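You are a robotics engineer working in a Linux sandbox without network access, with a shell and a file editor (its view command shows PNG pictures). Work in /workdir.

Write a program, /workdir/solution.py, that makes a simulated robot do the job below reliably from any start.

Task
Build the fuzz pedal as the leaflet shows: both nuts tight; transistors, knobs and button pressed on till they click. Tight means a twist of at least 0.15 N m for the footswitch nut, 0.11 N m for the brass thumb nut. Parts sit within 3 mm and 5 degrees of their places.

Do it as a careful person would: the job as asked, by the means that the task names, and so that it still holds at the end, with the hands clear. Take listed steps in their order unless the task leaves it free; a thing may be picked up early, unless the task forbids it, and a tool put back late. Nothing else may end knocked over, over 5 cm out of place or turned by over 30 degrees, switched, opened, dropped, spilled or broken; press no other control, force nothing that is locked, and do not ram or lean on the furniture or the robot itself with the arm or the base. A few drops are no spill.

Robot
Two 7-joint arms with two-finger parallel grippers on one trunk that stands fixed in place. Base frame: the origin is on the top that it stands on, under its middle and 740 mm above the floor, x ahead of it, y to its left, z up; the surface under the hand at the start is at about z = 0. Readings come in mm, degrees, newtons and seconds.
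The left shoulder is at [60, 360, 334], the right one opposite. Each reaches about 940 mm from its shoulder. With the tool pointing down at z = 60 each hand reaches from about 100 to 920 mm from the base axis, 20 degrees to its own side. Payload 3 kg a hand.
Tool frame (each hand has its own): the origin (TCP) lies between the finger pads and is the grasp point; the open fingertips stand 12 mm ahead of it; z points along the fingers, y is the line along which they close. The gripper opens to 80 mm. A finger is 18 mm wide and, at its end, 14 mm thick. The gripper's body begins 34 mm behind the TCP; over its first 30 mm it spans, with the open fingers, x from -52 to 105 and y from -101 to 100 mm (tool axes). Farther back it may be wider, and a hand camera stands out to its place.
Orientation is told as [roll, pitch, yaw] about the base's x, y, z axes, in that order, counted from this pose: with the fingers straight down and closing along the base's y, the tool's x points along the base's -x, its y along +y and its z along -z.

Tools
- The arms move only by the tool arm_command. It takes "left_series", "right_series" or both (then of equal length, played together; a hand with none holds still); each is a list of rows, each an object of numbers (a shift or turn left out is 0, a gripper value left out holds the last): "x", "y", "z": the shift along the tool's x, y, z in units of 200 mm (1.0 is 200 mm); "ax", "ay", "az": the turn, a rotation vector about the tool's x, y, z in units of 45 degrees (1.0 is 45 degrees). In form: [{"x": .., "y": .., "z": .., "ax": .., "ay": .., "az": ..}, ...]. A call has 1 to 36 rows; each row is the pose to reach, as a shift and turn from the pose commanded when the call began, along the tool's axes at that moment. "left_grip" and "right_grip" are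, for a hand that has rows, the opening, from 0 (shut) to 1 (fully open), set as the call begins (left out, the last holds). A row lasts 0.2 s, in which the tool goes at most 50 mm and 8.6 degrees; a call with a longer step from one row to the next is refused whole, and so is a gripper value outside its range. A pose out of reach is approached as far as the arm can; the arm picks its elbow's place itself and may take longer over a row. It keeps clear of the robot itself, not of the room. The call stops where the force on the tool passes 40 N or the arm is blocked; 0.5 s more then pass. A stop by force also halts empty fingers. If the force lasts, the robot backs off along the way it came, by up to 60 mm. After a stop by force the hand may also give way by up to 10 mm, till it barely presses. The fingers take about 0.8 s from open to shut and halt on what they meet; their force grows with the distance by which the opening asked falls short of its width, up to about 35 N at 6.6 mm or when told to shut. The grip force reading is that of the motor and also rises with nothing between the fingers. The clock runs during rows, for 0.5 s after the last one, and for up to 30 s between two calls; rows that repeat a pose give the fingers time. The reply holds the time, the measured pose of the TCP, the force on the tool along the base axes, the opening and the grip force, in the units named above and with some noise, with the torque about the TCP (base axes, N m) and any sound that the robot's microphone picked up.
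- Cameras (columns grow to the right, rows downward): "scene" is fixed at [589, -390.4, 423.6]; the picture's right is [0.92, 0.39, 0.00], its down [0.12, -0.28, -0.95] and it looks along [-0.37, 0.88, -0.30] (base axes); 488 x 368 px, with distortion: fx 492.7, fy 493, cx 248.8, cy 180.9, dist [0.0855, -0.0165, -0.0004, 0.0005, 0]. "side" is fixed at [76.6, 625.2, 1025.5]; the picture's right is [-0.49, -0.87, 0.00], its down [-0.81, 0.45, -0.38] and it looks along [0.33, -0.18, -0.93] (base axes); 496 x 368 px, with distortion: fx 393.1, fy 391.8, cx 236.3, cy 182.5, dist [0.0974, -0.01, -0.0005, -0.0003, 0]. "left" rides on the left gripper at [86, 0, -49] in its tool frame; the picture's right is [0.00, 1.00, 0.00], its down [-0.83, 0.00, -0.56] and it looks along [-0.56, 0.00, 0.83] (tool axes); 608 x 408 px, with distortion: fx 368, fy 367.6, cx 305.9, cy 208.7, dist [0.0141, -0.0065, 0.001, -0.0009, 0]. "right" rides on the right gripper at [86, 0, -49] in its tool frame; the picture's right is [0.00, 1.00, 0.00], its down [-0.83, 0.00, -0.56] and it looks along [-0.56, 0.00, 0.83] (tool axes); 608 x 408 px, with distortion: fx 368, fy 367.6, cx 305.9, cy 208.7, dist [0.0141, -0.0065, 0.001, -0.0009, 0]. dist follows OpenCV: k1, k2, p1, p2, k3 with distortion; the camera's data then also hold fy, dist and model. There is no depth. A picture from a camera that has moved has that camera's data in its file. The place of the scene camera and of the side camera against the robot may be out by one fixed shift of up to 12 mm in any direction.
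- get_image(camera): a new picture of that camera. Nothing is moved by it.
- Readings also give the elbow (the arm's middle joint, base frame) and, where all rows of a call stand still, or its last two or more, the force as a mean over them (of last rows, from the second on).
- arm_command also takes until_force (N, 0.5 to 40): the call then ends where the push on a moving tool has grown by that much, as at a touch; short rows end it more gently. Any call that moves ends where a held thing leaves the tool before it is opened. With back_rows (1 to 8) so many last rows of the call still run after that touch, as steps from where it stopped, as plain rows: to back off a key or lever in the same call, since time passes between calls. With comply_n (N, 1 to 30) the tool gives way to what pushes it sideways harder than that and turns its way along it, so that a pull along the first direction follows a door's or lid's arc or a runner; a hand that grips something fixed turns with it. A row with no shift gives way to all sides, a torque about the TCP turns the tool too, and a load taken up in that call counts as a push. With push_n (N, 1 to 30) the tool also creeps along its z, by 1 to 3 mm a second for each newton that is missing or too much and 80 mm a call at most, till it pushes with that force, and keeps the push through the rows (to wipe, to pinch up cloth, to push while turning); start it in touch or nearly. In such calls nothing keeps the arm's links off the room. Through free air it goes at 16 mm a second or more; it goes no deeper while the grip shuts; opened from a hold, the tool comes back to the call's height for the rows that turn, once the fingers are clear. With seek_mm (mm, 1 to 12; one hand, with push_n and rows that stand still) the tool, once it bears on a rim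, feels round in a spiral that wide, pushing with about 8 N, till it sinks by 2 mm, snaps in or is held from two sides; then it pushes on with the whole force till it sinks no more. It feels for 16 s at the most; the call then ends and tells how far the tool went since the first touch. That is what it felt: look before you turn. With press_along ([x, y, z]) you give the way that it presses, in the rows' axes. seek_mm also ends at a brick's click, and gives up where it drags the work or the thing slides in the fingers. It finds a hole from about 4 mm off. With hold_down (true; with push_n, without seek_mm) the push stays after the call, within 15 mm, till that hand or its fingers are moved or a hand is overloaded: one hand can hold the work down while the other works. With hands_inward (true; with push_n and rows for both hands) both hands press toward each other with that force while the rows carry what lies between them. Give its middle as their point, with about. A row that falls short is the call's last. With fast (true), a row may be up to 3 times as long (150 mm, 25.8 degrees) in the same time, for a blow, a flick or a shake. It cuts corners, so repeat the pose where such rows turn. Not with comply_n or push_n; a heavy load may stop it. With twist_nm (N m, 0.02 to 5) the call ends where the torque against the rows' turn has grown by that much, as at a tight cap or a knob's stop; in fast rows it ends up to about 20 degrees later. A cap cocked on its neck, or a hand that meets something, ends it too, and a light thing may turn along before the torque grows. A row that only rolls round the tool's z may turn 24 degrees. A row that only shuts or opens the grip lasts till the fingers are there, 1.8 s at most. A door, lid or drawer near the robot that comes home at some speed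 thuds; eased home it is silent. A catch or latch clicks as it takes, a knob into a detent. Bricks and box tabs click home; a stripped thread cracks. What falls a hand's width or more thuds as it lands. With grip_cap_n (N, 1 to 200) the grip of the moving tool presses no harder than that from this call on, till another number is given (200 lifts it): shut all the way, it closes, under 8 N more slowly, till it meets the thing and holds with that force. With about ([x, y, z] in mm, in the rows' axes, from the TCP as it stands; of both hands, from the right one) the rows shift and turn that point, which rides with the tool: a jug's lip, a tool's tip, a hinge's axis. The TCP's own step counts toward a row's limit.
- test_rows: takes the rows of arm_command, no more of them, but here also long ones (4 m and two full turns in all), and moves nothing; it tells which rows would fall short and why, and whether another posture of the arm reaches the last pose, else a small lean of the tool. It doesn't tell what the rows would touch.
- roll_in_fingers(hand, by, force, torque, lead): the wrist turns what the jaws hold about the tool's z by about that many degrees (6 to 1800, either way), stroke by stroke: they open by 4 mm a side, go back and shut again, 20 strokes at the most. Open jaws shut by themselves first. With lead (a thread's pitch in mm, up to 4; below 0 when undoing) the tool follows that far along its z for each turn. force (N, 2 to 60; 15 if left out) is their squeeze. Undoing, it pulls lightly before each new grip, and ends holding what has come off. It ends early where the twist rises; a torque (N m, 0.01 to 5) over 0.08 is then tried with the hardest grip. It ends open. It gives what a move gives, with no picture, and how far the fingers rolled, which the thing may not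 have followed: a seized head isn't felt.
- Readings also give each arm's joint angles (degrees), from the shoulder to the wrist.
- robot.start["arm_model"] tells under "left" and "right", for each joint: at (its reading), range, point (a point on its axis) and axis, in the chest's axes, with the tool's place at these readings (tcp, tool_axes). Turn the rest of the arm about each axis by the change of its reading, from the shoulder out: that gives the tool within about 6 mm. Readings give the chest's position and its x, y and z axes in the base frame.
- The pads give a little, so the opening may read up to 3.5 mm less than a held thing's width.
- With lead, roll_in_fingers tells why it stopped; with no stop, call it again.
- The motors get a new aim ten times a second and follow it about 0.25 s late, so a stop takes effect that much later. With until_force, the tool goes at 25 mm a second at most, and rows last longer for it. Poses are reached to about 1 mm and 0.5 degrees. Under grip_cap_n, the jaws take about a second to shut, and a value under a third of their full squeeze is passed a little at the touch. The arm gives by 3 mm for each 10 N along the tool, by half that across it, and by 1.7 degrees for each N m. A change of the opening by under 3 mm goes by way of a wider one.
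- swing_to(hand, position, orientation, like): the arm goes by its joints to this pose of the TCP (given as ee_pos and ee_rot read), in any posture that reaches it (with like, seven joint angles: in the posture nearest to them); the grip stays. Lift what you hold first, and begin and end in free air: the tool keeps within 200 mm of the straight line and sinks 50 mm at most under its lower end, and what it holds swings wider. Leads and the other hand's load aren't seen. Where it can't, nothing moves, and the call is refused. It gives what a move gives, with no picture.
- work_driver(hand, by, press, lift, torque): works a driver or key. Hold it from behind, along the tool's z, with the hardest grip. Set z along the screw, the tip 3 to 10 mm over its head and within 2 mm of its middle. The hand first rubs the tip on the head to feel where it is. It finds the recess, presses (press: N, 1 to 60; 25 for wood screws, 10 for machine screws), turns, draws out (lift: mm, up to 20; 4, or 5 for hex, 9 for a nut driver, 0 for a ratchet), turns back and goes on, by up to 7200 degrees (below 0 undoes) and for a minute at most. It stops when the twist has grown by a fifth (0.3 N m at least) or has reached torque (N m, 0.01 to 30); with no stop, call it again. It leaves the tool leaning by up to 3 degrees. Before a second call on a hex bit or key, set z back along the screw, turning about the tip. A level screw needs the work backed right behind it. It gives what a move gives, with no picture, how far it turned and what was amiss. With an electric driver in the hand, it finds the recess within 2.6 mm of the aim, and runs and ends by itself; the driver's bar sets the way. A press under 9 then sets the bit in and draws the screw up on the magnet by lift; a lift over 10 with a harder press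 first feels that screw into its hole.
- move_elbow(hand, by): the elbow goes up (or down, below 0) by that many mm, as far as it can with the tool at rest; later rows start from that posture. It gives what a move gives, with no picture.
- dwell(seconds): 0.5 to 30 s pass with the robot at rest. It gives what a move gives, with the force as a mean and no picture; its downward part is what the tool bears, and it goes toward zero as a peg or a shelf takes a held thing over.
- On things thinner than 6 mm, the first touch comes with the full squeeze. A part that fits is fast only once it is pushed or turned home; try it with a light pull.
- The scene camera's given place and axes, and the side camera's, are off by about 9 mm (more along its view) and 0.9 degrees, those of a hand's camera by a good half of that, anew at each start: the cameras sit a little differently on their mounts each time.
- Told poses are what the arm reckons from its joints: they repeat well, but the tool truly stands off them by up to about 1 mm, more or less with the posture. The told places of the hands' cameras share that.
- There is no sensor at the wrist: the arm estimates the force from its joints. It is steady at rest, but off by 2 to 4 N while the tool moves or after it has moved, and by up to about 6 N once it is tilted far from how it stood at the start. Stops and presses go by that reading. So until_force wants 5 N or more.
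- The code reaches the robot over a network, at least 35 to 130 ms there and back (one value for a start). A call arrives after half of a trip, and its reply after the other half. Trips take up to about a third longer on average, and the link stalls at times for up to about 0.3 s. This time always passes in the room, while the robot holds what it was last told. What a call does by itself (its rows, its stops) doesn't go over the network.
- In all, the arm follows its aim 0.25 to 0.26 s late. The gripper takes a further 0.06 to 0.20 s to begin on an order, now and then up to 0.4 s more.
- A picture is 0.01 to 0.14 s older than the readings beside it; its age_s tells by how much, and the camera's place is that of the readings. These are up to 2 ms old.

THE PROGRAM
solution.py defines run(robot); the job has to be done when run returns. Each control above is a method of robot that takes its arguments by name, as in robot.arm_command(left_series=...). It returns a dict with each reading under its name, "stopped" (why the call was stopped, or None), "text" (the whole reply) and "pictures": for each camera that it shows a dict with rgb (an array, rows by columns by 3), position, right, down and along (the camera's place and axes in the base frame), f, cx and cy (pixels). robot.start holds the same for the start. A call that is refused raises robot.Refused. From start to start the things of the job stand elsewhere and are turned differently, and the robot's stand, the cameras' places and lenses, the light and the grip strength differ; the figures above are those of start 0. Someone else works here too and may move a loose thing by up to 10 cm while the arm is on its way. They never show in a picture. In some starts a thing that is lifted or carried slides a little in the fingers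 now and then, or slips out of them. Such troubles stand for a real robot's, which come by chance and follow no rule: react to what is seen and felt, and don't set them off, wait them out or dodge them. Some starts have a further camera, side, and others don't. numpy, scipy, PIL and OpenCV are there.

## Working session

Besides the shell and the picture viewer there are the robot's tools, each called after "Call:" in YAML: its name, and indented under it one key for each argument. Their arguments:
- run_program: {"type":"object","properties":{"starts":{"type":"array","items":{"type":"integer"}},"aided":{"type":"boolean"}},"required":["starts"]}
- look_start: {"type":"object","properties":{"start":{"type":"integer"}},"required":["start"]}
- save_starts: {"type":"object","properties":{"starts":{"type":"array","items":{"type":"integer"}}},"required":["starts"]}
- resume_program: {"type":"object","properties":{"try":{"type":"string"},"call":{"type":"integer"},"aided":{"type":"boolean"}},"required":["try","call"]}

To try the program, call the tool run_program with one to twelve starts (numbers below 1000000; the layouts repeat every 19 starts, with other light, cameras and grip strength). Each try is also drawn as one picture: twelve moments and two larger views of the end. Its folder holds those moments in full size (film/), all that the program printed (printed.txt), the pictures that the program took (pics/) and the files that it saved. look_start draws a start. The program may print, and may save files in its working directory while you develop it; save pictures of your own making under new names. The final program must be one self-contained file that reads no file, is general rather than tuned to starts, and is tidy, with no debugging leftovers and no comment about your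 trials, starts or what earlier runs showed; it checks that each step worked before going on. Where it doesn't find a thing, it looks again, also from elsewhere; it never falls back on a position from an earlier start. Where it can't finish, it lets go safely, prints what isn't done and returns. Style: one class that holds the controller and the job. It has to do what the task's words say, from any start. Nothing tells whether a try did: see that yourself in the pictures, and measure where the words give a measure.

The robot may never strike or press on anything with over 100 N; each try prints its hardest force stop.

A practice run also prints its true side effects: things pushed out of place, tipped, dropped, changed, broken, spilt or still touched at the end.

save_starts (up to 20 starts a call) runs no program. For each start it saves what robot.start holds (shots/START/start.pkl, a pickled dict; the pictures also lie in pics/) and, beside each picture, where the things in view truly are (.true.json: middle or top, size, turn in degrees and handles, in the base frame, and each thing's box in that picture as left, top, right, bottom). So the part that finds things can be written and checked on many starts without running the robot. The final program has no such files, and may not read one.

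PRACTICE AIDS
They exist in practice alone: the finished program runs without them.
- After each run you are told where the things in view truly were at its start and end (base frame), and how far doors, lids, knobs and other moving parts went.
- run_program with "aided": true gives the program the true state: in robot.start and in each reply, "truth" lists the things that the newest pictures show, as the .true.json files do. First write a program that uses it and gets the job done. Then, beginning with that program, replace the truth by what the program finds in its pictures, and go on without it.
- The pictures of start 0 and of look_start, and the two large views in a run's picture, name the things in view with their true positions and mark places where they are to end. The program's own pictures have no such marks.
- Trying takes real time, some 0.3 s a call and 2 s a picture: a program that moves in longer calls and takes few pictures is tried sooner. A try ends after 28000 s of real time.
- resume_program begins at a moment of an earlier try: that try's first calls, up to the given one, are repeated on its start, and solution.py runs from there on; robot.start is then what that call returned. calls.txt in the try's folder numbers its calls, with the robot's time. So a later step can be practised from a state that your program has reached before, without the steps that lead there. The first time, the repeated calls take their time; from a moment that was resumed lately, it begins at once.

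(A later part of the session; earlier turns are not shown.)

Call:
run_program:
  starts: [38,41,42,43,44,45,46,47,48,49,50,56]
  aided: true

```text
start 38: the program ran to its end; ended at 93 s after 54 calls; force stops 0; side effects: none; picture: runs/028_start38/film.png
truly, at the start (base frame, mm): pedal base middle [224.0, 680.0, 29.0], turned -179.0 degrees; pedal battery middle [407.0, 278.0, 9.0], turned 88.0 degrees; fuzz circuit board middle [267.0, 399.0, 18.0], turned 128.0 degrees; spacer middle [439.0, 616.0, 9.0], turned 2.0 degrees; spacer middle [382.0, 512.0, 9.0], turned 148.0 degrees; footswitch middle [213.0, 314.0, 25.0], turned 126.0 degrees; pedal cover middle [398.0, 704.0, 22.0], turned -91.0 degrees; transistor middle [410.0, 457.0, 8.0], turned 12.0 degrees; pedal knob middle [211.0, 530.0, 8.0], turned 126.0 degrees; transistor middle [296.0, 226.0, 8.0], turned 54.0 degrees; pedal knob middle [261.0, 510.0, 8.0], turned -89.0 degrees; footswitch nut middle [408.0, 572.0, 5.0], turned 139.0 degrees; brass thumb nut middle [358.0, 555.0, 6.0], turned 83.0 degrees; footswitch button middle [171.0, 532.0, 6.0], turned -84.0 degrees; guitar leaflet middle [620.0, -150.0, 133.0], turned -90.0 degrees; switch tip middle [436.0, 165.0, 9.0], turned -90.0 degrees
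truly, at the end (base frame, mm): pedal base middle [224.0, 680.0, 29.0], turned -179.0 degrees; pedal battery middle [407.0, 278.0, 9.0], turned 88.0 degrees; fuzz circuit board middle [267.0, 399.0, 18.0], turned 128.0 degrees; spacer middle [439.0, 616.0, 9.0], turned 2.0 degrees; spacer middle [382.0, 512.0, 9.0], turned 148.0 degrees; footswitch middle [213.0, 314.0, 25.0], turned 126.0 degrees; pedal cover middle [398.0, 704.0, 22.0], turned -91.0 degrees; transistor middle [410.0, 457.0, 8.0], turned 12.0 degrees; pedal knob middle [211.0, 530.0, 8.0], turned 126.0 degrees; transistor middle [296.0, 226.0, 8.0], turned 54.0 degrees; pedal knob middle [261.0, 510.0, 8.0], turned -89.0 degrees; footswitch nut middle [408.0, 572.0, 5.0], turned 139.0 degrees; brass thumb nut middle [358.0, 555.0, 6.0], turned 83.0 degrees; footswitch button middle [171.0, 532.0, 6.0], turned -84.0 degrees; control knob middle [301.0, 165.0, 8.0], turned -90.0 degrees; control knob middle [236.0, 165.0, 8.0], turned -90.0 degrees
[13s #9 p1] room 841.00 [520. 569.   2.] 0.83
[58s #37 p13] survey 12 ['l', 'l', 'l', 'l', 'l', 'l', 'l', 'r', 'r', 'l', 'l', 'l'] [  0   8 122 108 151 120  33]
things 14 survey time 43.09040093421936
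[61s #39 p14] calibration view 0.89 332 [-6.63  3.89 -0.01  0.46  0.11 -2.21]
[64s #41 p15] calibration view 0.94 276 [-3.39  7.25  0.51  0.29 -0.36 -2.32]
[67s #43 p16] calibration view 0.94 314 [ 0.19  5.29  0.1  -0.36 -0.04 -2.31]
[71s #45 p17] calibration view 0.88 331 [-4.01  1.31  0.43  0.33  0.26 -2.2 ]
[79s #48 p18] calibration view 0.97 392 [-1.87  1.49  0.51 -0.08  0.26 -2.29]
[79s #48 p18] calibrated left 0.92 [-3.99  1.11  0.4   0.39  0.29 -0.52]
[89s #52 p19] calibration view 0.77 660 [-1.37 -4.65 -3.56  0.22  0.08 -1.71]
[92s #54 p20] calibration view 0.83 679 [-1.37 -5.37 -3.15  0.01 -0.16 -1.51]
done [True, False] 71.57838940620422

start 41: the program ran to its end; ended at 121 s after 73 calls; force stops 0; side effects: none; picture: runs/028_start41/film.png
truly, at the start (base frame, mm): pedal base middle [286.0, 208.0, 29.0], turned 92.0 degrees; pedal battery middle [435.0, 274.0, 9.0], turned 29.0 degrees; fuzz circuit board middle [233.0, -33.0, 18.0], turned -178.0 degrees; spacer middle [384.0, 61.0, 9.0], turned -169.0 degrees; spacer middle [409.0, 177.0, 9.0], turned 39.0 degrees; footswitch middle [482.0, -78.0, 25.0], turned -169.0 degrees; pedal cover middle [378.0, 412.0, 22.0], turned -155.0 degrees; transistor middle [299.0, 20.0, 8.0], turned -33.0 degrees; pedal knob middle [248.0, 457.0, 8.0], turned 6.0 degrees; transistor middle [473.0, 194.0, 8.0], turned -154.0 degrees; pedal knob middle [97.0, 189.0, 8.0], turned 20.0 degrees; footswitch nut middle [409.0, 129.0, 5.0], turned -113.0 degrees; brass thumb nut middle [438.0, 219.0, 6.0], turned 35.0 degrees; footswitch button middle [195.0, 306.0, 6.0], turned -13.0 degrees; pedal leaflet middle [601.0, 221.0, 133.0], turned -88.0 degrees; switch tip middle [436.0, -135.0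, 9.0], turned -90.0 degrees
truly, at the end (base frame, mm): pedal base middle [286.0, 208.0, 29.0], turned 92.0 degrees; pedal battery middle [435.0, 274.0, 9.0], turned 29.0 degrees; fuzz circuit board middle [233.0, -33.0, 18.0], turned -178.0 degrees; spacer middle [384.0, 61.0, 9.0], turned -169.0 degrees; spacer middle [409.0, 177.0, 9.0], turned 39.0 degrees; footswitch middle [482.0, -78.0, 25.0], turned -169.0 degrees; pedal cover middle [378.0, 412.0, 22.0], turned -155.0 degrees; transistor middle [299.0, 20.0, 8.0], turned -33.0 degrees; pedal knob middle [248.0, 457.0, 8.0], turned 6.0 degrees; transistor middle [473.0, 194.0, 8.0], turned -154.0 degrees; pedal knob middle [97.0, 189.0, 8.0], turned 20.0 degrees; footswitch nut middle [409.0, 129.0, 5.0], turned -113.0 degrees; brass thumb nut middle [438.0, 219.0, 6.0], turned 35.0 degrees; footswitch button middle [195.0, 306.0, 6.0], turned -13.0 degrees; pedal leaflet middle [601.0, 221.0, 133.0], turned -88.0 degrees
[10s #8 p1] room 541.00 [508. 215.   2.] 1.31
[56s #37 p13] survey 12 ['l', 'l', 'l', 'l', 'l', 'l', 'l', 'r', 'r', 'r', 'r', 'r'] [  1  14  70 130 172  76  36  15  14]
things 14 survey time 43.01974272727966
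[61s #41 p14] calibration view 0.88 236 [-2.54 -2.2  -4.28  0.04 -0.72 -1.93]
[66s #43 p15] calibration view 0.90 290 [-3.93  1.9  -1.63  0.04  0.45 -1.83]
[69s #45 p16] calibration view 0.86 163 [-3.05 -0.36 -3.28  0.06  0.23 -2.07]
[72s #47 p17] calibration view 0.80 679 [-2.2   0.37 -3.43 -0.24  0.81 -2.29]
[75s #49 p18] calibration view 0.75 615 [-3.83 -1.39 -3.16 -0.32  0.12 -2.7 ]
[78s #51 p19] calibration view 0.71 683 [-3.31 -3.74 -1.98  0.22 -0.04 -2.27]
[80s #53 p20] calibration view 0.76 560 [-5.94 -3.12 -3.18 -0.4  -0.39 -2.47]
[83s #55 p21] calibration view 0.75 658 [-3.21 -0.93 -3.68  0.03  0.54 -2.45]
[90s #57 p22] calibration view 0.73 672 [ 0.67 -3.87 -3.89  0.63  0.1  -2.3 ]
[96s #60 p23] calibration view 0.82 680 [-4.76  0.05 -1.27 -0.39  0.38 -2.61]
[102s #63 p24] calibration view 0.73 688 [-2.77 -2.95 -5.02  0.13 -0.13 -2.67]
[102s #63 p24] calibrated right 0.74 [ 1.41 -2.9  -3.86 -0.56 -0.5  -0.56]
[109s #67 p25] calibration view 1.00 163 [-5.46 -2.97  5.3   0.11 -0.32 -1.43]
[113s #69 p26] calibration view 0.99 278 [-3.62 -6.14  3.67  0.65  0.02 -1.36]
[116s #71 p27] calibration view 0.93 148 [ 1.31 -2.57  3.54  0.13  0.37 -1.4 ]
[121s #73 p28] calibration view 0.93 216 [-3.83  1.97  5.91 -0.01  0.03 -1.46]
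[121s #73 p28] calibrated left 0.96 [ 0.58  4.25  6.27  0.6  -0.07  0.15]
done [True, True] 96.28491306304932

start 42: the program ran to its end; ended at 101 s after 66 calls; force stops 0; side effects: none; picture: runs/028_start42/film.png
truly, at the start (base frame, mm): pedal base middle [308.0, 112.0, 29.0], turned 2.0 degrees; pedal battery middle [184.0, 65.0, 9.0], turned -151.0 degrees; fuzz circuit board middle [445.0, 0.0, 18.0], turned 89.0 degrees; spacer middle [195.0, 294.0, 9.0], turned -19.0 degrees; spacer middle [359.0, 231.0, 9.0], turned -111.0 degrees; footswitch middle [408.0, -91.0, 25.0], turned 74.0 degrees; pedal cover middle [444.0, 371.0, 22.0], turned -3.0 degrees; transistor middle [405.0, 179.0, 8.0], turned -7.0 degrees; pedal knob middle [424.0, 225.0, 8.0], turned -41.0 degrees; transistor middle [465.0, 69.0, 8.0], turned 179.0 degrees; pedal knob middle [161.0, 133.0, 8.0], turned 50.0 degrees; footswitch nut middle [259.0, 334.0, 5.0], turned 104.0 degrees; brass thumb nut middle [251.0, 396.0, 6.0], turned 84.0 degrees; footswitch button middle [306.0, 268.0, 6.0], turned -47.0 degrees; pedal leaflet middle [617.0, 96.0, 133.0], turned -90.0 degrees; switch tip middle [436.0, -135.0, 9.0], turned -90.0 degrees
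truly, at the end (base frame, mm): pedal base middle [308.0, 112.0, 29.0], turned 2.0 degrees; pedal battery middle [184.0, 65.0, 9.0], turned -151.0 degrees; fuzz circuit board middle [445.0, 0.0, 18.0], turned 89.0 degrees; spacer middle [195.0, 294.0, 9.0], turned -19.0 degrees; spacer middle [359.0, 231.0, 9.0], turned -111.0 degrees; footswitch middle [408.0, -91.0, 25.0], turned 74.0 degrees; pedal cover middle [444.0, 371.0, 22.0], turned -3.0 degrees; transistor middle [405.0, 179.0, 8.0], turned -7.0 degrees; pedal knob middle [424.0, 225.0, 8.0], turned -41.0 degrees; transistor middle [465.0, 69.0, 8.0], turned 179.0 degrees; pedal knob middle [161.0, 133.0, 8.0], turned 50.0 degrees; footswitch nut middle [259.0, 334.0, 5.0], turned 104.0 degrees; brass thumb nut middle [251.0, 396.0, 6.0], turned 84.0 degrees; footswitch button middle [306.0, 268.0, 6.0], turned -47.0 degrees; pedal leaflet middle [617.0, 96.0, 133.0], turned -90.0 degrees
[11s #9 p1] room 541.00 [526.  99.   0.] 1.03
[50s #38 p14] survey 13 ['l', 'l', 'l', 'l', 'l', 'l', 'l', 'l', 'r', 'r', 'r', 'r', 'r'] [  1  12 130 122 149  97  45  15]
things 14 survey time 42.509714126586914
[52s #40 p15] calibration view 0.96 303 [-8.64 -1.72 -1.01 -0.17  0.29 -2.14]
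[58s #42 p16] calibration view 0.96 301 [11.97 10.72 -3.06  0.17 -0.26 -1.91]
[60s #44 p17] calibration view 1.00 249 [ 7.33 14.16 -4.7   0.18 -0.21 -1.96]
[66s #46 p18] calibration view 0.91 184 [-4.61 10.9  -4.78  0.01  0.04 -2.01]
[66s #46 p18] calibrated right 0.95 [ 6.63 -4.99 -5.45  0.47  0.56 -0.18]
[74s #50 p19] calibration view 0.94 181 [-4.21 -1.46  0.77 -0.08 -0.18  0.12]
[77s #52 p20] calibration view 0.92 381 [ 1.88 -1.54  3.31  0.13 -0.24  0.45]
[83s #54 p21] calibration view 0.88 392 [-3.36  2.1   2.9  -0.27  0.2   0.45]
[89s #57 p22] calibration view 0.94 248 [ 3.68 -2.72  0.96  0.15 -0.29  0.18]
[91s #59 p23] calibration view 0.93 157 [2.68 1.21 3.31 0.05 0.44 0.41]
[100s #64 p24] calibration view 0.94 247 [-1.5   4.81  0.59 -0.1   0.65  0.26]
[101s #66 p25] calibration view 0.96 241 [-3.05  3.4   2.25 -0.03  0.18  0.24]
[101s #66 p25] calibrated left 0.88 [ 0.74 -4.92  1.2  -0.08 -0.5   0.22]
done [True, True] 84.97115182876587

start 43: the program ran to its end; ended at 143 s after 82 calls; force stops 0; side effects: none; picture: runs/028_start43/film.png
truly, at the start (base frame, mm): pedal base middle [412.0, 138.0, 29.0], turned 88.0 degrees; pedal battery middle [348.0, -1.0, 9.0], turned 138.0 degrees; fuzz circuit board middle [272.0, 291.0, 18.0], turned -84.0 degrees; spacer middle [261.0, -67.0, 9.0], turned 73.0 degrees; spacer middle [289.0, -36.0, 9.0], turned 76.0 degrees; footswitch middle [436.0, -5.0, 25.0], turned -68.0 degrees; pedal cover middle [119.0, 158.0, 22.0], turned -158.0 degrees; transistor middle [196.0, -110.0, 8.0], turned -47.0 degrees; pedal knob middle [372.0, 376.0, 8.0], turned -75.0 degrees; transistor middle [253.0, 186.0, 8.0], turned -79.0 degrees; pedal knob middle [297.0, 237.0, 8.0], turned -95.0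 degrees; footswitch nut middle [200.0, 395.0, 5.0], turned 165.0 degrees; brass thumb nut middle [452.0, 246.0, 6.0], turned -81.0 degrees; footswitch button middle [210.0, 172.0, 6.0], turned 40.0 degrees; pedal leaflet middle [620.0, 170.0, 133.0], turned -90.0 degrees; switch tip middle [436.0, -135.0, 9.0], turned -90.0 degrees
truly, at the end (base frame, mm): pedal base middle [412.0, 138.0, 29.0], turned 88.0 degrees; pedal battery middle [348.0, -1.0, 9.0], turned 138.0 degrees; fuzz circuit board middle [272.0, 291.0, 18.0], turned -84.0 degrees; spacer middle [261.0, -67.0, 9.0], turned 73.0 degrees; spacer middle [289.0, -36.0, 9.0], turned 76.0 degrees; footswitch middle [436.0, -5.0, 25.0], turned -68.0 degrees; pedal cover middle [119.0, 158.0, 22.0], turned -158.0 degrees; transistor middle [196.0, -110.0, 8.0], turned -47.0 degrees; pedal knob middle [372.0, 376.0, 8.0], turned -75.0 degrees; transistor middle [253.0, 186.0, 8.0], turned -79.0 degrees; pedal knob middle [297.0, 237.0, 8.0], turned -95.0 degrees; footswitch nut middle [200.0, 395.0, 5.0], turned 165.0 degrees; brass thumb nut middle [452.0, 246.0, 6.0], turned -81.0 degrees; footswitch button middle [210.0, 172.0, 6.0], turned 40.0 degrees; pedal leaflet middle [620.0, 170.0, 133.0], turned -90.0 degrees; control knob middle [236.0, -135.0, 8.0], turned -90.0 degrees
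[9s #7 p1] room 541.00 [526. 177.   0.] 0.95
[62s #40 p16] survey 15 ['l', 'l', 'l', 'l', 'l', 'l', 'l', 'r', 'r', 'r', 'r', 'r', 'r', 'r', 'r'] [  2  22  54 102 114  89  86  42  35  15   1]
things 14 survey time 51.06299805641174
[65s #42 p17] calibration view 1.00 164 [-5.68 -3.03  4.52  0.02  0.26 -1.78]
[68s #44 p18] calibration view 0.96 281 [-3.95 -5.84  3.31 -0.2   0.15 -1.59]
[75s #47 p19] calibration view 1.00 340 [-5.4   1.77  2.43  0.37  0.04 -1.72]
[83s #51 p20] calibration view 0.99 248 [-3.53 -3.9   4.19 -0.16  0.03 -1.73]
[83s #51 p20] calibrated right 0.99 [ 0.33 -0.02  4.68 -0.44  0.01 -0.36]
[93s #56 p21] calibration view 0.99 175 [  0.07   3.9  -12.92   0.13   0.17  -0.04]
[98s #59 p22] calibration view 0.95 228 [ -4.38  -7.03 -11.24  -0.13  -0.     0.27]
[104s #62 p23] calibration view 0.84 660 [  0.82   5.28 -11.83   0.09  -0.25  -2.08]
[111s #66 p24] calibration view 0.81 655 [ -3.52   7.55 -12.7   -0.03   0.27  -2.16]
[120s #70 p25] calibration view 0.84 685 [ -3.93  -1.87 -13.1   -0.25  -0.06  -1.94]
[122s #72 p26] calibration view 0.84 680 [ -4.52  -6.59 -11.67   0.1   -0.09  -1.93]
[132s #77 p27] calibration view 0.84 658 [-10.37   5.32 -10.08  -0.36   0.1   -1.78]
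[143s #82 p28] calibration view 0.90 680 [ 5.09  3.37 -9.75  0.36 -0.1  -1.74]
[143s #82 p28] calibrated left 0.83 [ -1.33  -0.41 -12.26  -0.03  -0.75   0.25]
done [True, True] 111.1199791431427

start 44: the program ran to its end; ended at 135 s after 76 calls; force stops 0; side effects: none; picture: runs/028_start44/film.png
truly, at the start (base frame, mm): pedal base middle [377.0, 163.0, 29.0], turned -90.0 degrees; pedal battery middle [207.0, -59.0, 9.0], turned -83.0 degrees; fuzz circuit board middle [349.0, 15.0, 18.0], turned -91.0 degrees; spacer middle [463.0, -8.0, 9.0], turned -123.0 degrees; spacer middle [249.0, 10.0, 9.0], turned -49.0 degrees; footswitch middle [253.0, 59.0, 25.0], turned -68.0 degrees; pedal cover middle [317.0, 328.0, 22.0], turned -92.0 degrees; transistor middle [242.0, 116.0, 8.0], turned 132.0 degrees; pedal knob middle [404.0, 414.0, 8.0], turned 87.0 degrees; transistor middle [499.0, -97.0, 8.0], turned -101.0 degrees; pedal knob middle [448.0, 445.0, 8.0], turned 88.0 degrees; footswitch nut middle [98.0, 219.0, 5.0], turned 169.0 degrees; brass thumb nut middle [398.0, 258.0, 6.0], turned -34.0 degrees; footswitch button middle [243.0, 243.0, 6.0], turned 167.0 degrees; pedal leaflet middle [609.0, 150.0, 133.0], turned -86.0 degrees; switch tip middle [436.0, -135.0, 9.0], turned -90.0 degrees
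truly, at the end (base frame, mm): pedal base middle [377.0, 163.0, 29.0], turned -90.0 degrees; pedal battery middle [207.0, -59.0, 9.0], turned -83.0 degrees; fuzz circuit board middle [349.0, 15.0, 18.0], turned -91.0 degrees; spacer middle [463.0, -8.0, 9.0], turned -123.0 degrees; spacer middle [249.0, 10.0, 9.0], turned -49.0 degrees; footswitch middle [253.0, 59.0, 25.0], turned -68.0 degrees; pedal cover middle [317.0, 328.0, 22.0], turned -92.0 degrees; transistor middle [242.0, 116.0, 8.0], turned 132.0 degrees; pedal knob middle [404.0, 414.0, 8.0], turned 87.0 degrees; transistor middle [499.0, -97.0, 8.0], turned -101.0 degrees; pedal knob middle [448.0, 445.0, 8.0], turned 88.0 degrees; footswitch nut middle [98.0, 219.0, 5.0], turned 169.0 degrees; brass thumb nut middle [398.0, 258.0, 6.0], turned -34.0 degrees; footswitch button middle [243.0, 243.0, 6.0], turned 167.0 degrees; pedal leaflet middle [609.0, 150.0, 133.0], turned -86.0 degrees
[10s #7 p1] room 532.00 [506. 152.   3.] 1.01
[57s #38 p13] survey 12 ['l', 'l', 'l', 'l', 'l', 'l', 'r', 'r', 'r', 'r', 'r', 'l'] [  1  12  91 169 136  89  32]
things 14 survey time 44.76795268058777
[59s #40 p14] calibration view 1.00 167 [-0.95  8.58  3.14  0.16  0.33 -2.74]
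[62s #42 p15] calibration view 0.98 248 [-7.15  6.06  2.5  -0.14  0.45 -2.57]
[68s #44 p16] calibration view 0.99 392 [ 2.77  1.65  0.82  0.3  -0.79 -2.57]
[73s #46 p17] calibration view 0.96 272 [-7.06  7.    1.44  0.16  0.47 -2.67]
swing refused it found no way there; nothing moved
[79s #49 p18] calibration view 0.94 290 [ 0.7  -1.49  2.26  0.03 -0.54 -2.53]
[90s #54 p19] calibration view 1.00 165 [-2.92 -2.32  1.65 -0.23 -0.26 -2.45]
[100s #58 p19]   > swing_to {'hand': 'left', 'position': [280.47130818536283, 384.2547183384485, 151.60430598298905], 'orientation': [-1.5902773407317584e-14, 0.0, 24.999999999999996], 'like': [-73.9251302975664, -12.477839979846438, 59.6397996470022, 157.92000010784295, -158.28882759813112, -30.26295843476629, -188.86478897565377]} stopped (left hand): the arm was blocked; the commanded pose is now the measured one | the left forearm leant on something, up to 27 N / stops so far: 1 / stopped (left hand): the arm was blocked; the commanded pose is now the measured one
swing stopped stopped (left hand): the arm was blocked; the commanded pose is now the measured one [ 5.27  7.35 -2.45 -1.49  1.71  0.78]
[100s #58 p19] calibrated left 0.95 [-4.32 -0.69  2.46 -0.74 -0.09 -0.47]
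[112s #63 p20] calibration view 0.89 284 [ 0.3   0.94  4.15 -0.04 -0.19 -0.16]
[114s #65 p21] calibration view 0.94 186 [ 3.23 -1.47  4.02 -0.08  0.28  0.06]
[118s #67 p22] calibration view 0.87 294 [-2.13 -0.62  4.69 -0.06 -0.22  0.03]
[123s #69 p23] calibration view 0.97 392 [ 0.03 -2.76  4.93  0.18  0.19  0.05]
[126s #71 p24] calibration view 0.91 308 [-1.49 -4.03  4.36  0.07  0.12  0.08]
[135s #75 p25] calibration view 0.94 281 [ 0.84  0.24  5.47 -0.16  0.08 -0.03]
[135s #75 p25] calibrated right 0.87 [-2.82 -3.49  3.06 -0.07  0.34 -0.14]
done [True, True] 100.01482939720154

start 45: the program ran to its end; ended at 111 s after 70 calls; force stops 0; side effects: none; picture: runs/028_start45/film.png
truly, at the start (base frame, mm): pedal base middle [396.0, 163.0, 29.0], turned -75.0 degrees; pedal battery middle [237.0, 137.0, 9.0], turned -152.0 degrees; fuzz circuit board middle [250.0, 36.0, 18.0], turned -88.0 degrees; spacer middle [337.0, -62.0, 9.0], turned -91.0 degrees; spacer middle [150.0, -6.0, 9.0], turned 130.0 degrees; footswitch middle [455.0, 50.0, 25.0], turned 74.0 degrees; pedal cover middle [347.0, 288.0, 22.0], turned 84.0 degrees; transistor middle [229.0, 264.0, 8.0], turned -97.0 degrees; pedal knob middle [258.0, 198.0, 8.0], turned 38.0 degrees; transistor middle [330.0, 28.0, 8.0], turned -139.0 degrees; pedal knob middle [175.0, 314.0, 8.0], turned -80.0 degrees; footswitch nut middle [89.0, 228.0, 5.0], turned 80.0 degrees; brass thumb nut middle [372.0, 363.0, 6.0], turned -13.0 degrees; footswitch button middle [436.0, 357.0, 6.0], turned 138.0 degrees; pedal leaflet middle [613.0, 176.0, 133.0], turned -89.0 degrees; switch tip middle [436.0, -135.0, 9.0], turned -90.0 degrees
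truly, at the end (base frame, mm): pedal base middle [396.0, 163.0, 29.0], turned -75.0 degrees; pedal battery middle [237.0, 137.0, 9.0], turned -152.0 degrees; fuzz circuit board middle [250.0, 36.0, 18.0], turned -88.0 degrees; spacer middle [337.0, -62.0, 9.0], turned -91.0 degrees; spacer middle [150.0, -6.0, 9.0], turned 130.0 degrees; footswitch middle [455.0, 50.0, 25.0], turned 74.0 degrees; pedal cover middle [347.0, 288.0, 22.0], turned 84.0 degrees; transistor middle [229.0, 264.0, 8.0], turned -97.0 degrees; pedal knob middle [258.0, 198.0, 8.0], turned 38.0 degrees; transistor middle [330.0, 28.0, 8.0], turned -139.0 degrees; pedal knob middle [175.0, 314.0, 8.0], turned -80.0 degrees; footswitch nut middle [89.0, 228.0, 5.0], turned 80.0 degrees; brass thumb nut middle [372.0, 363.0, 6.0], turned -13.0 degrees; footswitch button middle [436.0, 357.0, 6.0], turned 138.0 degrees; pedal leaflet middle [613.0, 176.0, 133.0], turned -89.0 degrees
[10s #8 p1] room 535.00 [522. 181.   1.] 0.98
[55s #39 p14] survey 13 ['l', 'l', 'l', 'l', 'l', 'l', 'l', 'l', 'r', 'r', 'r', 'r', 'r'] [  1  12  93 136 145  99  27  30   2]
things 14 survey time 45.09236669540405
[58s #41 p15] calibration view 0.99 392 [ 4.52  2.5   2.85 -0.07 -0.08 -1.97]
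[61s #43 p16] calibration view 0.99 220 [ 7.96 -1.71  2.71  0.41  0.02 -1.97]
[63s #45 p17] calibration view 0.89 317 [ 7.95  0.61  0.69 -0.07 -0.11 -1.93]
[67s #47 p18] calibration view 0.96 280 [ 1.07 -7.04  2.3  -0.23  0.31 -2.13]
[70s #49 p19] calibration view 0.95 285 [-0.93 -5.35  2.85 -0.01  0.21 -1.98]
[73s #51 p20] calibration view 0.99 186 [-2.45 -2.34  0.05  0.06  0.14 -1.99]
[78s #53 p21] calibration view 0.96 340 [ 5.77  2.46  0.79 -0.   -0.08 -1.9 ]
[78s #53 p21] calibrated right 0.96 [-2.99 -4.45 -0.05  0.09  0.03  0.16]
[87s #57 p22] calibration view 0.47 182 [ 3.16 -5.6  -1.48 -0.04 -0.04  0.36]
[89s #59 p23] calibration view 0.98 248 [  5.06  -2.23 -13.18  -0.12   0.13   0.59]
[92s #61 p24] calibration view 0.52 279 [ 4.58 -3.5  -5.33 -1.01  0.09  0.53]
[98s #63 p25] calibration view 0.99 392 [  0.58   8.21 -12.23   0.17  -0.28   0.47]
[102s #65 p26] calibration view 0.99 307 [ -6.97  -2.28 -12.67   0.16   0.36   0.48]
[108s #68 p27] calibration view 0.90 336 [ -0.35   5.93 -13.85   0.09  -0.17   0.46]
[111s #70 p28] calibration view 0.98 323 [ -1.88   5.26 -13.63   0.03  -0.15   0.5 ]
[111s #70 p28] calibrated left 0.94 [ -5.51   4.19 -13.66   0.33   0.04   0.5 ]
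done [True, True] 90.77478551864624

start 46: the program ran to its end; ended at 136 s after 81 calls; force stops 0; side effects: none; picture: runs/028_start46/film.png
truly, at the start (base frame, mm): pedal base middle [266.0, 180.0, 29.0], turned 85.0 degrees; pedal battery middle [410.0, 63.0, 9.0], turned -116.0 degrees; fuzz circuit board middle [432.0, 147.0, 18.0], turned -71.0 degrees; spacer middle [433.0, -70.0, 9.0], turned -94.0 degrees; spacer middle [318.0, 32.0, 9.0], turned -98.0 degrees; footswitch middle [240.0, -95.0, 25.0], turned -165.0 degrees; pedal cover middle [317.0, 283.0, 22.0], turned -95.0 degrees; transistor middle [249.0, 52.0, 8.0], turned 118.0 degrees; pedal knob middle [116.0, 245.0, 8.0], turned -166.0 degrees; transistor middle [385.0, 14.0, 8.0], turned 73.0 degrees; pedal knob middle [454.0, 317.0, 8.0], turned -95.0 degrees; footswitch nut middle [142.0, 194.0, 5.0], turned 77.0 degrees; brass thumb nut middle [260.0, 351.0, 6.0], turned -70.0 degrees; footswitch button middle [385.0, 396.0, 6.0], turned 155.0 degrees; pedal leaflet middle [611.0, 180.0, 133.0], turned -90.0 degrees; switch tip middle [436.0, -135.0, 9.0], turned -90.0 degrees
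truly, at the end (base frame, mm): pedal base middle [266.0, 180.0, 29.0], turned 85.0 degrees; pedal battery middle [410.0, 63.0, 9.0], turned -116.0 degrees; fuzz circuit board middle [432.0, 147.0, 18.0], turned -71.0 degrees; spacer middle [433.0, -70.0, 9.0], turned -94.0 degrees; spacer middle [318.0, 32.0, 9.0], turned -98.0 degrees; footswitch middle [240.0, -95.0, 25.0], turned -165.0 degrees; pedal cover middle [317.0, 283.0, 22.0], turned -95.0 degrees; transistor middle [249.0, 52.0, 8.0], turned 118.0 degrees; pedal knob middle [116.0, 245.0, 8.0], turned -166.0 degrees; transistor middle [385.0, 14.0, 8.0], turned 73.0 degrees; pedal knob middle [454.0, 317.0, 8.0], turned -95.0 degrees; footswitch nut middle [142.0, 194.0, 5.0], turned 77.0 degrees; brass thumb nut middle [260.0, 351.0, 6.0], turned -70.0 degrees; footswitch button middle [385.0, 396.0, 6.0], turned 155.0 degrees; pedal leaflet middle [611.0, 180.0, 133.0], turned -90.0 degrees; control knob middle [301.0, -135.0, 8.0], turned -90.0 degrees
[11s #8 p1] room 532.00 [510. 172.   0.] 0.62
[75s #48 p17] survey 16 ['l', 'l', 'l', 'l', 'l', 'l', 'l', 'l', 'r', 'r', 'r', 'r', 'r', 'r', 'r', 'l'] [  1  12  13  59 139 127  97  61  24]
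things 14 survey time 55.43151259422302
[78s #50 p18] calibration view 0.99 161 [-5.72  5.34  7.03  0.05  0.01 -2.04]
[80s #52 p19] calibration view 0.98 248 [-5.78  0.82  7.04 -0.08  0.18 -1.95]
[84s #54 p20] calibration view 0.95 270 [-9.26  0.28  4.07  0.02  0.1  -2.15]
[89s #56 p21] calibration view 0.99 392 [ 3.26  7.2   4.15  0.29 -0.32 -2.07]
[96s #59 p22] calibration view 0.92 297 [ 1.74  4.96  6.31  0.17 -0.29 -2.04]
[99s #61 p23] calibration view 0.98 154 [ 3.35 -0.67  4.16 -0.08 -0.18 -2.04]
[109s #66 p24] calibration view 0.98 263 [-8.23  0.21  4.14 -0.04  0.12 -2.07]
[109s #66 p24] calibrated left 0.94 [-0.23  2.7   6.77 -0.23 -0.02  0.15]
[120s #71 p25] calibration view 0.95 298 [ 5.43 -0.78 -1.25 -0.41 -0.53  0.17]
[123s #73 p26] calibration view 0.99 295 [ 3.21 -5.11  0.28 -0.55  0.02  0.2 ]
[126s #75 p27] calibration view 1.00 191 [ 1.38 -4.74 -2.66 -0.14  0.08  0.53]
[129s #77 p28] calibration view 0.92 303 [ 2.74  5.32 -0.46  0.29 -0.63  0.27]
[133s #79 p29] calibration view 0.99 392 [-6.13 -0.48 -0.07  0.51  0.41  0.21]
[136s #81 p30] calibration view 0.96 304 [-6.5   1.22 -1.36  0.51  0.32  0.5 ]
[136s #81 p30] calibrated right 0.94 [ 1.25 -3.09 -2.56  0.17  0.57  0.6 ]
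done [True, True] 107.17121195793152

start 47: the program ran to its end; ended at 125 s after 74 calls; force stops 0; side effects: none; picture: runs/028_start47/film.png
truly, at the start (base frame, mm): pedal base middle [362.0, 454.0, 29.0], turned -67.0 degrees; pedal battery middle [421.0, -17.0, 9.0], turned -100.0 degrees; fuzz circuit board middle [310.0, 127.0, 18.0], turned 178.0 degrees; spacer middle [191.0, 178.0, 9.0], turned -89.0 degrees; spacer middle [257.0, 31.0, 9.0], turned -170.0 degrees; footswitch middle [206.0, -71.0, 25.0], turned 48.0 degrees; pedal cover middle [356.0, 280.0, 22.0], turned -112.0 degrees; transistor middle [231.0, 86.0, 8.0], turned 46.0 degrees; pedal knob middle [363.0, 187.0, 8.0], turned -111.0 degrees; transistor middle [489.0, 254.0, 8.0], turned 174.0 degrees; pedal knob middle [69.0, 172.0, 8.0], turned -100.0 degrees; footswitch nut middle [217.0, 359.0, 5.0], turned 43.0 degrees; brass thumb nut middle [238.0, 218.0, 6.0], turned -170.0 degrees; footswitch button middle [415.0, 166.0, 6.0], turned 95.0 degrees; pedal leaflet middle [620.0, 240.0, 133.0], turned -89.0 degrees; control knob middle [366.0, -135.0, 8.0], turned -90.0 degrees
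truly, at the end (base frame, mm): pedal base middle [362.0, 454.0, 29.0], turned -67.0 degrees; pedal battery middle [421.0, -17.0, 9.0], turned -100.0 degrees; fuzz circuit board middle [310.0, 127.0, 18.0], turned 178.0 degrees; spacer middle [191.0, 178.0, 9.0], turned -89.0 degrees; spacer middle [257.0, 31.0, 9.0], turned -170.0 degrees; footswitch middle [206.0, -71.0, 25.0], turned 48.0 degrees; pedal cover middle [356.0, 280.0, 22.0], turned -112.0 degrees; transistor middle [231.0, 86.0, 8.0], turned 46.0 degrees; pedal knob middle [363.0, 187.0, 8.0], turned -111.0 degrees; transistor middle [489.0, 254.0, 8.0], turned 174.0 degrees; pedal knob middle [69.0, 172.0, 8.0], turned -100.0 degrees; footswitch nut middle [217.0, 359.0, 5.0], turned 43.0 degrees; brass thumb nut middle [238.0, 218.0, 6.0], turned -170.0 degrees; footswitch button middle [415.0, 166.0, 6.0], turned 95.0 degrees; pedal leaflet middle [620.0, 240.0, 133.0], turned -89.0 degrees
[10s #7 p1] room 538.00 [532. 242.   1.] 0.94
[57s #38 p14] survey 13 ['l', 'l', 'l', 'l', 'l', 'l', 'l', 'l', 'r', 'r', 'r', 'r', 'l'] [  1  12  71 176 151 108  33]
things 14 survey time 46.365395307540894
[60s #40 p15] calibration view 0.90 167 [ 0.26  3.13 -4.51  0.07 -0.06 -2.54]
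[62s #42 p16] calibration view 0.95 248 [-4.22  6.33 -5.06  0.09  0.15 -2.49]
[65s #44 p17] calibration view 0.91 299 [-2.68  8.59 -2.54  0.38  0.03 -2.51]
[71s #46 p18] calibration view 0.99 345 [-4.89 -4.7  -3.3  -0.07 -0.14 -2.5 ]
[75s #48 p19] calibration view 0.97 283 [ 1.96  4.95 -2.87  0.31  0.19 -2.42]
[81s #51 p20] calibration view 0.89 315 [-7.56 -2.1  -5.38 -0.13 -0.01 -2.38]
[86s #54 p21] calibration view 0.91 281 [-8.98  6.06 -2.74 -0.12 -0.13 -2.44]
[91s #57 p22] calibration view 0.99 340 [-7.34 -2.37 -4.75 -0.   -0.2  -2.42]
[91s #57 p22] calibrated left 0.82 [-2.07 -4.32 -4.34 -0.1  -0.27 -0.  ]
[101s #62 p23] calibration view 0.96 276 [-6.63 -0.76 -3.94 -0.03  0.19  0.19]
[103s #64 p24] calibration view 0.99 293 [-6.58 -0.6  -4.23 -0.16  0.32  0.37]
[106s #66 p25] calibration view 0.89 239 [-2.08 -6.72 -3.72 -0.41 -0.07  0.41]
[111s #68 p26] calibration view 0.99 341 [ 6.01  0.95 -4.51  0.29 -0.23  0.32]
[114s #70 p27] calibration view 0.91 338 [ 7.66  1.05 -1.77  0.13 -0.36  0.33]
[120s #72 p28] calibration view 1.00 162 [-5.85  5.42 -0.81  0.05  0.18  0.17]
[125s #74 p29] calibration view 0.97 325 [ 7.67  1.99 -1.36  0.28 -0.3   0.29]
[125s #74 p29] calibrated right 0.91 [-4.02  5.66 -2.62 -0.4  -0.13  0.06]
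done [True, True] 101.05008268356323

start 48: the program ran to its end; ended at 121 s after 75 calls; force stops 0; side effects: none; picture: runs/028_start48/film.png
truly, at the start (base frame, mm): pedal base middle [188.0, 167.0, 29.0], turned -115.0 degrees; pedal battery middle [302.0, -40.0, 9.0], turned 118.0 degrees; fuzz circuit board middle [443.0, 4.0, 18.0], turned -50.0 degrees; spacer middle [384.0, -87.0, 9.0], turned 98.0 degrees; spacer middle [360.0, 144.0, 9.0], turned -111.0 degrees; footswitch middle [421.0, 108.0, 25.0], turned 137.0 degrees; pedal cover middle [417.0, 287.0, 22.0], turned 112.0 degrees; transistor middle [430.0, 161.0, 8.0], turned -14.0 degrees; pedal knob middle [232.0, 42.0, 8.0], turned 179.0 degrees; transistor middle [196.0, -50.0, 8.0], turned 60.0 degrees; pedal knob middle [494.0, 390.0, 8.0], turned 158.0 degrees; footswitch nut middle [234.0, 340.0, 5.0], turned 99.0 degrees; brass thumb nut middle [404.0, 458.0, 6.0], turned -108.0 degrees; footswitch button middle [412.0, 377.0, 6.0], turned 58.0 degrees; pedal leaflet middle [623.0, 183.0, 133.0], turned -90.0 degrees; switch tip middle [436.0, -135.0, 9.0], turned -90.0 degrees
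truly, at the end (base frame, mm): pedal base middle [188.0, 167.0, 29.0], turned -115.0 degrees; pedal battery middle [302.0, -40.0, 9.0], turned 118.0 degrees; fuzz circuit board middle [443.0, 4.0, 18.0], turned -50.0 degrees; spacer middle [384.0, -87.0, 9.0], turned 98.0 degrees; spacer middle [360.0, 144.0, 9.0], turned -111.0 degrees; footswitch middle [421.0, 108.0, 25.0], turned 137.0 degrees; pedal cover middle [417.0, 287.0, 22.0], turned 112.0 degrees; transistor middle [430.0, 161.0, 8.0], turned -14.0 degrees; pedal knob middle [232.0, 42.0, 8.0], turned 179.0 degrees; transistor middle [196.0, -50.0, 8.0], turned 60.0 degrees; pedal knob middle [494.0, 390.0, 8.0], turned 158.0 degrees; footswitch nut middle [234.0, 340.0, 5.0], turned 99.0 degrees; brass thumb nut middle [404.0, 458.0, 6.0], turned -108.0 degrees; footswitch button middle [412.0, 377.0, 6.0], turned 58.0 degrees; pedal leaflet middle [623.0, 183.0, 133.0], turned -90.0 degrees
[10s #7 p1] room 532.00 [524. 180.  -1.] 0.96
[70s #43 p15] survey 14 ['l', 'l', 'l', 'l', 'l', 'l', 'l', 'r', 'r', 'r', 'r', 'r', 'l', 'r'] [  2   9  50 125 154 125  57  20]
things 14 survey time 49.764262437820435
[73s #45 p16] calibration view 0.95 326 [-1.45 -6.56 -3.61  0.1   0.01 -1.65]
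[76s #47 p17] calibration view 0.89 247 [-1.82 -1.44 -3.86  0.14 -0.25 -1.77]
[78s #49 p18] calibration view 0.96 339 [-2.54 -2.02 -2.87  0.17 -0.42 -1.93]
[81s #51 p19] calibration view 0.96 295 [-2.96 -5.7  -1.43  0.32 -0.04 -1.85]
[85s #53 p20] calibration view 0.94 278 [ 5.9  -2.46 -3.4  -0.43  0.18 -1.72]
[88s #55 p21] calibration view 0.98 280 [ 4.91 -2.28 -4.74 -0.6   0.12 -1.7 ]
[90s #57 p22] calibration view 0.91 340 [ 4.29 -8.78 -1.71  0.04  0.58 -1.91]
[90s #57 p22] calibrated right 0.88 [ 3.93  5.3  -0.4   0.11 -0.58  0.07]
[97s #61 p23] calibration view 0.76 340 [-1.16 -4.11  0.25 -0.46  0.04 -0.08]
[99s #63 p24] calibration view 0.96 246 [ 3.09  0.05 -0.11  0.06  0.04 -0.  ]
[101s #65 p25] calibration view 0.88 280 [ 1.99 -0.66 -2.2   0.08 -0.21 -0.18]
[107s #67 p26] calibration view 0.85 392 [-4.67 -0.31 -2.69 -0.37  0.52 -0.14]
[110s #69 p27] calibration view 0.98 281 [ 1.18 -3.42 -2.28 -0.18 -0.14 -0.01]
[114s #71 p28] calibration view 0.93 266 [ 0.9   3.08 -1.51  0.34  0.13 -0.03]
[118s #73 p29] calibration view 0.90 287 [-5.4   0.68 -0.22 -0.23  0.19  0.09]
[121s #75 p30] calibration view 0.96 318 [-4.41  2.4  -0.58 -0.11  0.45 -0.05]
[121s #75 p30] calibrated left 0.86 [-1.61  2.44  0.06 -0.44  0.21 -0.24]
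done [True, True] 98.37930870056152

start 49: the program ran to its end; ended at 138 s after 79 calls; force stops 0; side effects: none; picture: runs/028_start49/film.png
truly, at the start (base frame, mm): pedal base middle [321.0, 184.0, 29.0], turned 97.0 degrees; pedal battery middle [421.0, 23.0, 9.0], turned -12.0 degrees; fuzz circuit board middle [291.0, 3.0, 18.0], turned -88.0 degrees; spacer middle [235.0, -96.0, 9.0], turned 41.0 degrees; spacer middle [164.0, 294.0, 9.0], turned 160.0 degrees; footswitch middle [467.0, 87.0, 25.0], turned 3.0 degrees; pedal cover middle [357.0, 362.0, 22.0], turned -21.0 degrees; transistor middle [41.0, 68.0, 8.0], turned 1.0 degrees; pedal knob middle [240.0, 258.0, 8.0], turned -5.0 degrees; transistor middle [190.0, 9.0, 8.0], turned 19.0 degrees; pedal knob middle [484.0, 127.0, 8.0], turned -48.0 degrees; footswitch nut middle [318.0, 487.0, 5.0], turned -89.0 degrees; brass thumb nut middle [441.0, 469.0, 6.0], turned -27.0 degrees; footswitch button middle [209.0, 374.0, 6.0], turned -99.0 degrees; pedal leaflet middle [612.0, 170.0, 133.0], turned -90.0 degrees; switch tip middle [436.0, -135.0, 9.0], turned -90.0 degrees
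truly, at the end (base frame, mm): pedal base middle [321.0, 184.0, 29.0], turned 97.0 degrees; pedal battery middle [421.0, 23.0, 9.0], turned -12.0 degrees; fuzz circuit board middle [291.0, 3.0, 18.0], turned -88.0 degrees; spacer middle [235.0, -96.0, 9.0], turned 41.0 degrees; spacer middle [164.0, 294.0, 9.0], turned 160.0 degrees; footswitch middle [467.0, 87.0, 25.0], turned 3.0 degrees; pedal cover middle [357.0, 362.0, 22.0], turned -21.0 degrees; transistor middle [41.0, 68.0, 8.0], turned 1.0 degrees; pedal knob middle [240.0, 258.0, 8.0], turned -5.0 degrees; transistor middle [190.0, 9.0, 8.0], turned 19.0 degrees; pedal knob middle [484.0, 127.0, 8.0], turned -48.0 degrees; footswitch nut middle [318.0, 487.0, 5.0], turned -89.0 degrees; brass thumb nut middle [441.0, 469.0, 6.0], turned -27.0 degrees; footswitch button middle [209.0, 374.0, 6.0], turned -99.0 degrees; pedal leaflet middle [612.0, 170.0, 133.0], turned -90.0 degrees; control knob middle [366.0, -135.0, 8.0], turned -90.0 degrees
[9s #7 p1] room 532.00 [518. 170.   1.] 1.19
[75s #47 p17] survey 16 ['l', 'l', 'l', 'l', 'l', 'l', 'l', 'l', 'r', 'r', 'r', 'r', 'r', 'r', 'r', 'l'] [  1  11  15  63 140 126  97  61  24]
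things 14 survey time 56.07480335235596
[78s #49 p18] calibration view 0.89 340 [ 2.07  2.01 -4.99  0.46 -0.24 -2.08]
[81s #51 p19] calibration view 0.89 248 [ 3.64  2.64 -4.59  0.01 -0.16 -2.15]
[89s #56 p20] calibration view 0.95 392 [-3.25  3.97 -3.17 -0.5   0.11 -2.03]
[95s #58 p21] calibration view 0.97 305 [ 4.55  1.65 -3.14  0.02 -0.05 -1.97]
[101s #60 p22] calibration view 0.95 340 [-1.39  2.77 -4.8  -0.5   0.1  -2.19]
[107s #63 p23] calibration view 0.94 216 [ 3.47  5.6  -3.05 -0.05  0.37 -1.98]
[114s #67 p24] calibration view 0.85 330 [-1.66  3.57 -4.17 -0.2   0.29 -2.16]
[114s #67 p24] calibrated left 0.75 [-0.61 -1.42 -5.69 -0.19 -0.25 -0.27]
[126s #72 p25] calibration view 1.00 323 [ 7.92 -1.2  -0.85  0.04 -0.63 -0.38]
[128s #74 p26] calibration view 0.96 260 [ 3.18 -5.34 -4.67 -0.28 -0.4  -0.47]
[133s #76 p27] calibration view 0.93 300 [-1.31  7.28 -1.68  0.32  0.29 -0.33]
[138s #79 p28] calibration view 0.95 340 [-5.29  1.65 -4.28 -0.18  0.37 -0.56]
[138s #79 p28] calibrated right 0.95 [-2.35 -3.8  -2.82  0.34 -0.24 -0.49]
done [True, True] 103.66710138320923

start 50: the program ran to its end; ended at 124 s after 76 calls; force stops 0; side effects: none; picture: runs/028_start50/film.png
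truly, at the start (base frame, mm): pedal base middle [321.0, 201.0, 29.0], turned -84.0 degrees; pedal battery middle [326.0, 108.0, 9.0], turned 152.0 degrees; fuzz circuit board middle [179.0, -20.0, 18.0], turned -105.0 degrees; spacer middle [294.0, 14.0, 9.0], turned -12.0 degrees; spacer middle [401.0, 100.0, 9.0], turned -101.0 degrees; footswitch middle [138.0, 162.0, 25.0], turned -149.0 degrees; pedal cover middle [378.0, 338.0, 22.0], turned -101.0 degrees; transistor middle [454.0, 96.0, 8.0], turned 84.0 degrees; pedal knob middle [226.0, 61.0, 8.0], turned -114.0 degrees; transistor middle [303.0, -33.0, 8.0], turned -130.0 degrees; pedal knob middle [454.0, 151.0, 8.0], turned -112.0 degrees; footswitch nut middle [370.0, 487.0, 5.0], turned 170.0 degrees; brass thumb nut middle [300.0, 414.0, 6.0], turned -75.0 degrees; footswitch button middle [168.0, 347.0, 6.0], turned -76.0 degrees; pedal leaflet middle [608.0, 166.0, 133.0], turned -93.0 degrees; switch tip middle [436.0, -135.0, 9.0], turned -90.0 degrees
truly, at the end (base frame, mm): pedal base middle [321.0, 201.0, 29.0], turned -84.0 degrees; pedal battery middle [326.0, 108.0, 9.0], turned 152.0 degrees; fuzz circuit board middle [179.0, -20.0, 18.0], turned -105.0 degrees; spacer middle [294.0, 14.0, 9.0], turned -12.0 degrees; spacer middle [401.0, 100.0, 9.0], turned -101.0 degrees; footswitch middle [138.0, 162.0, 25.0], turned -149.0 degrees; pedal cover middle [378.0, 338.0, 22.0], turned -101.0 degrees; transistor middle [454.0, 96.0, 8.0], turned 84.0 degrees; pedal knob middle [226.0, 61.0, 8.0], turned -114.0 degrees; transistor middle [303.0, -33.0, 8.0], turned -130.0 degrees; pedal knob middle [454.0, 151.0, 8.0], turned -112.0 degrees; footswitch nut middle [370.0, 487.0,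 5.0], turned 170.0 degrees; brass thumb nut middle [300.0, 414.0, 6.0], turned -75.0 degrees; footswitch button middle [168.0, 347.0, 6.0], turned -76.0 degrees; pedal leaflet middle [608.0, 166.0, 133.0], turned -93.0 degrees
[12s #9 p1] room 544.00 [510. 168.  -3.] 0.96
[61s #41 p13] survey 12 ['l', 'l', 'l', 'l', 'l', 'l', 'l', 'r', 'r', 'r', 'r', 'l'] [  4  12 124 141 107  55  66  17]
things 14 survey time 44.98120737075806
[64s #43 p14] calibration view 0.98 162 [ 0.92  8.8  11.48  0.09 -0.01 -1.77]
[67s #45 p15] calibration view 0.97 248 [-7.56  7.68 11.58 -0.02  0.23 -1.91]
[73s #48 p16] calibration view 0.95 392 [ 6.43  1.11  9.91  0.15 -0.26 -1.77]
[78s #50 p17] calibration view 0.91 250 [-10.75   5.65  10.13   0.21   0.1   -1.86]
[81s #52 p18] calibration view 0.96 275 [-5.73 10.7   9.44  0.37 -0.11 -1.7 ]
[85s #54 p19] calibration view 0.95 271 [-8.68 -4.74  9.91 -0.26  0.12 -1.74]
[90s #57 p20] calibration view 0.93 289 [ 0.21 -5.12 11.03 -0.07 -0.24 -1.83]
[93s #59 p21] calibration view 1.00 282 [-0.46 -4.61 11.76  0.06 -0.23 -1.76]
[93s #59 p21] calibrated left 0.88 [-7.16 -1.66 10.91 -0.23 -0.01 -0.24]
[105s #64 p22] calibration view 0.95 282 [-0.28  3.57  4.08  0.05 -0.29 -0.2 ]
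[107s #66 p23] calibration view 1.00 179 [ 5.34  1.18  2.52 -0.05  0.09 -0.13]
[111s #68 p24] calibration view 0.92 230 [-3.68 -1.79  4.34  0.19 -0.18 -0.15]
[114s #70 p25] calibration view 0.94 311 [-2.58 -5.    3.35  0.12  0.13 -0.19]
[118s #73 p26] calibration view 0.98 340 [-0.74 -5.61  2.2   0.24  0.11  0.06]
[124s #76 p27] calibration view 0.98 287 [ 0.04  3.59  4.54 -0.13 -0.37 -0.2 ]
[124s #76 p27] calibrated right 0.90 [-4.91 -3.17  2.21  0.27  0.33  0.12]
done [True, True] 100.27766633033752

start 56: the program ran to its end; ended at 87 s after 53 calls; force stops 0; side effects: none; picture: runs/028_start56/film.png
truly, at the start (base frame, mm): pedal base middle [461.0, 733.0, 29.0], turned -90.0 degrees; pedal battery middle [350.0, 322.0, 9.0], turned -87.0 degrees; fuzz circuit board middle [180.0, 375.0, 18.0], turned 10.0 degrees; spacer middle [406.0, 445.0, 9.0], turned 84.0 degrees; spacer middle [268.0, 323.0, 9.0], turned 164.0 degrees; footswitch middle [445.0, 285.0, 25.0], turned 99.0 degrees; pedal cover middle [140.0, 627.0, 22.0], turned -78.0 degrees; pedal knob middle [410.0, 367.0, 8.0], turned 91.0 degrees; pedal knob middle [442.0, 459.0, 8.0], turned 161.0 degrees; footswitch nut middle [282.0, 364.0, 5.0], turned -138.0 degrees; brass thumb nut middle [360.0, 420.0, 6.0], turned 140.0 degrees; footswitch button middle [388.0, 490.0, 6.0], turned 145.0 degrees; guitar leaflet middle [622.0, -150.0, 133.0], turned -90.0 degrees; pedal leaflet middle [620.0, 470.0, 133.0], turned -90.0 degrees; guitar bridge middle [416.0, -390.0, 8.0], turned -86.0 degrees; tailpiece middle [421.0, -455.0, 7.0], turned -93.0 degrees
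truly, at the end (base frame, mm): pedal base middle [461.0, 733.0, 29.0], turned -90.0 degrees; pedal battery middle [350.0, 322.0, 9.0], turned -87.0 degrees; fuzz circuit board middle [180.0, 375.0, 18.0], turned 10.0 degrees; spacer middle [406.0, 445.0, 9.0], turned 84.0 degrees; spacer middle [268.0, 323.0, 9.0], turned 164.0 degrees; footswitch middle [445.0, 285.0, 25.0], turned 99.0 degrees; pedal cover middle [140.0, 627.0, 22.0], turned -78.0 degrees; transistor middle [264.0, 483.0, 8.0], turned 30.0 degrees; transistor middle [187.0, 265.0, 8.0], turned 169.0 degrees; footswitch nut middle [282.0, 364.0, 5.0], turned -138.0 degrees; brass thumb nut middle [360.0, 420.0, 6.0], turned 140.0 degrees; footswitch button middle [388.0, 490.0, 6.0], turned 145.0 degrees; control knob middle [236.0, 165.0, 8.0], turned -90.0 degrees; control knob middle [301.0, 165.0, 8.0], turned -90.0 degrees; control knob middle [366.0, 165.0, 8.0], turned -90.0 degrees; cream pickup middle [266.0, 95.0, 16.0], turned -85.0 degrees
[10s #8 p1] room 844.00 [538. 468.  -1.] 0.78
[60s #35 p12] survey 11 ['l', 'l', 'l', 'l', 'l', 'l', 'l', 'l', 'r', 'l', 'l'] [  0   8 172 249 107  30]
things 14 survey time 43.606637716293335
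[64s #38 p13] calibration view 0.95 248 [ 2.86  6.37 -1.52  0.17 -0.38 -2.28]
[68s #40 p14] calibration view 1.00 285 [ 0.61 -0.46  0.73 -0.18 -0.52 -2.4 ]
[71s #42 p15] calibration view 1.00 340 [-5.93 -0.84  1.3  -0.6   0.14 -2.39]
[76s #44 p16] calibration view 1.00 302 [-6.5   9.17 -1.5   0.72  0.44 -2.33]
swing refused it found no way there; nothing moved
swing refused it found no way there; nothing moved
swing refused it found no way there; nothing moved
[76s #44 p16] calibrated left 0.99 [ 1.11 -2.91 -1.34  0.69  0.16 -0.5 ]
[86s #50 p17] calibration view 0.82 657 [-2.96  5.65  4.05  0.05  0.32 -1.11]
done [True, False] 66.17981839179993
```

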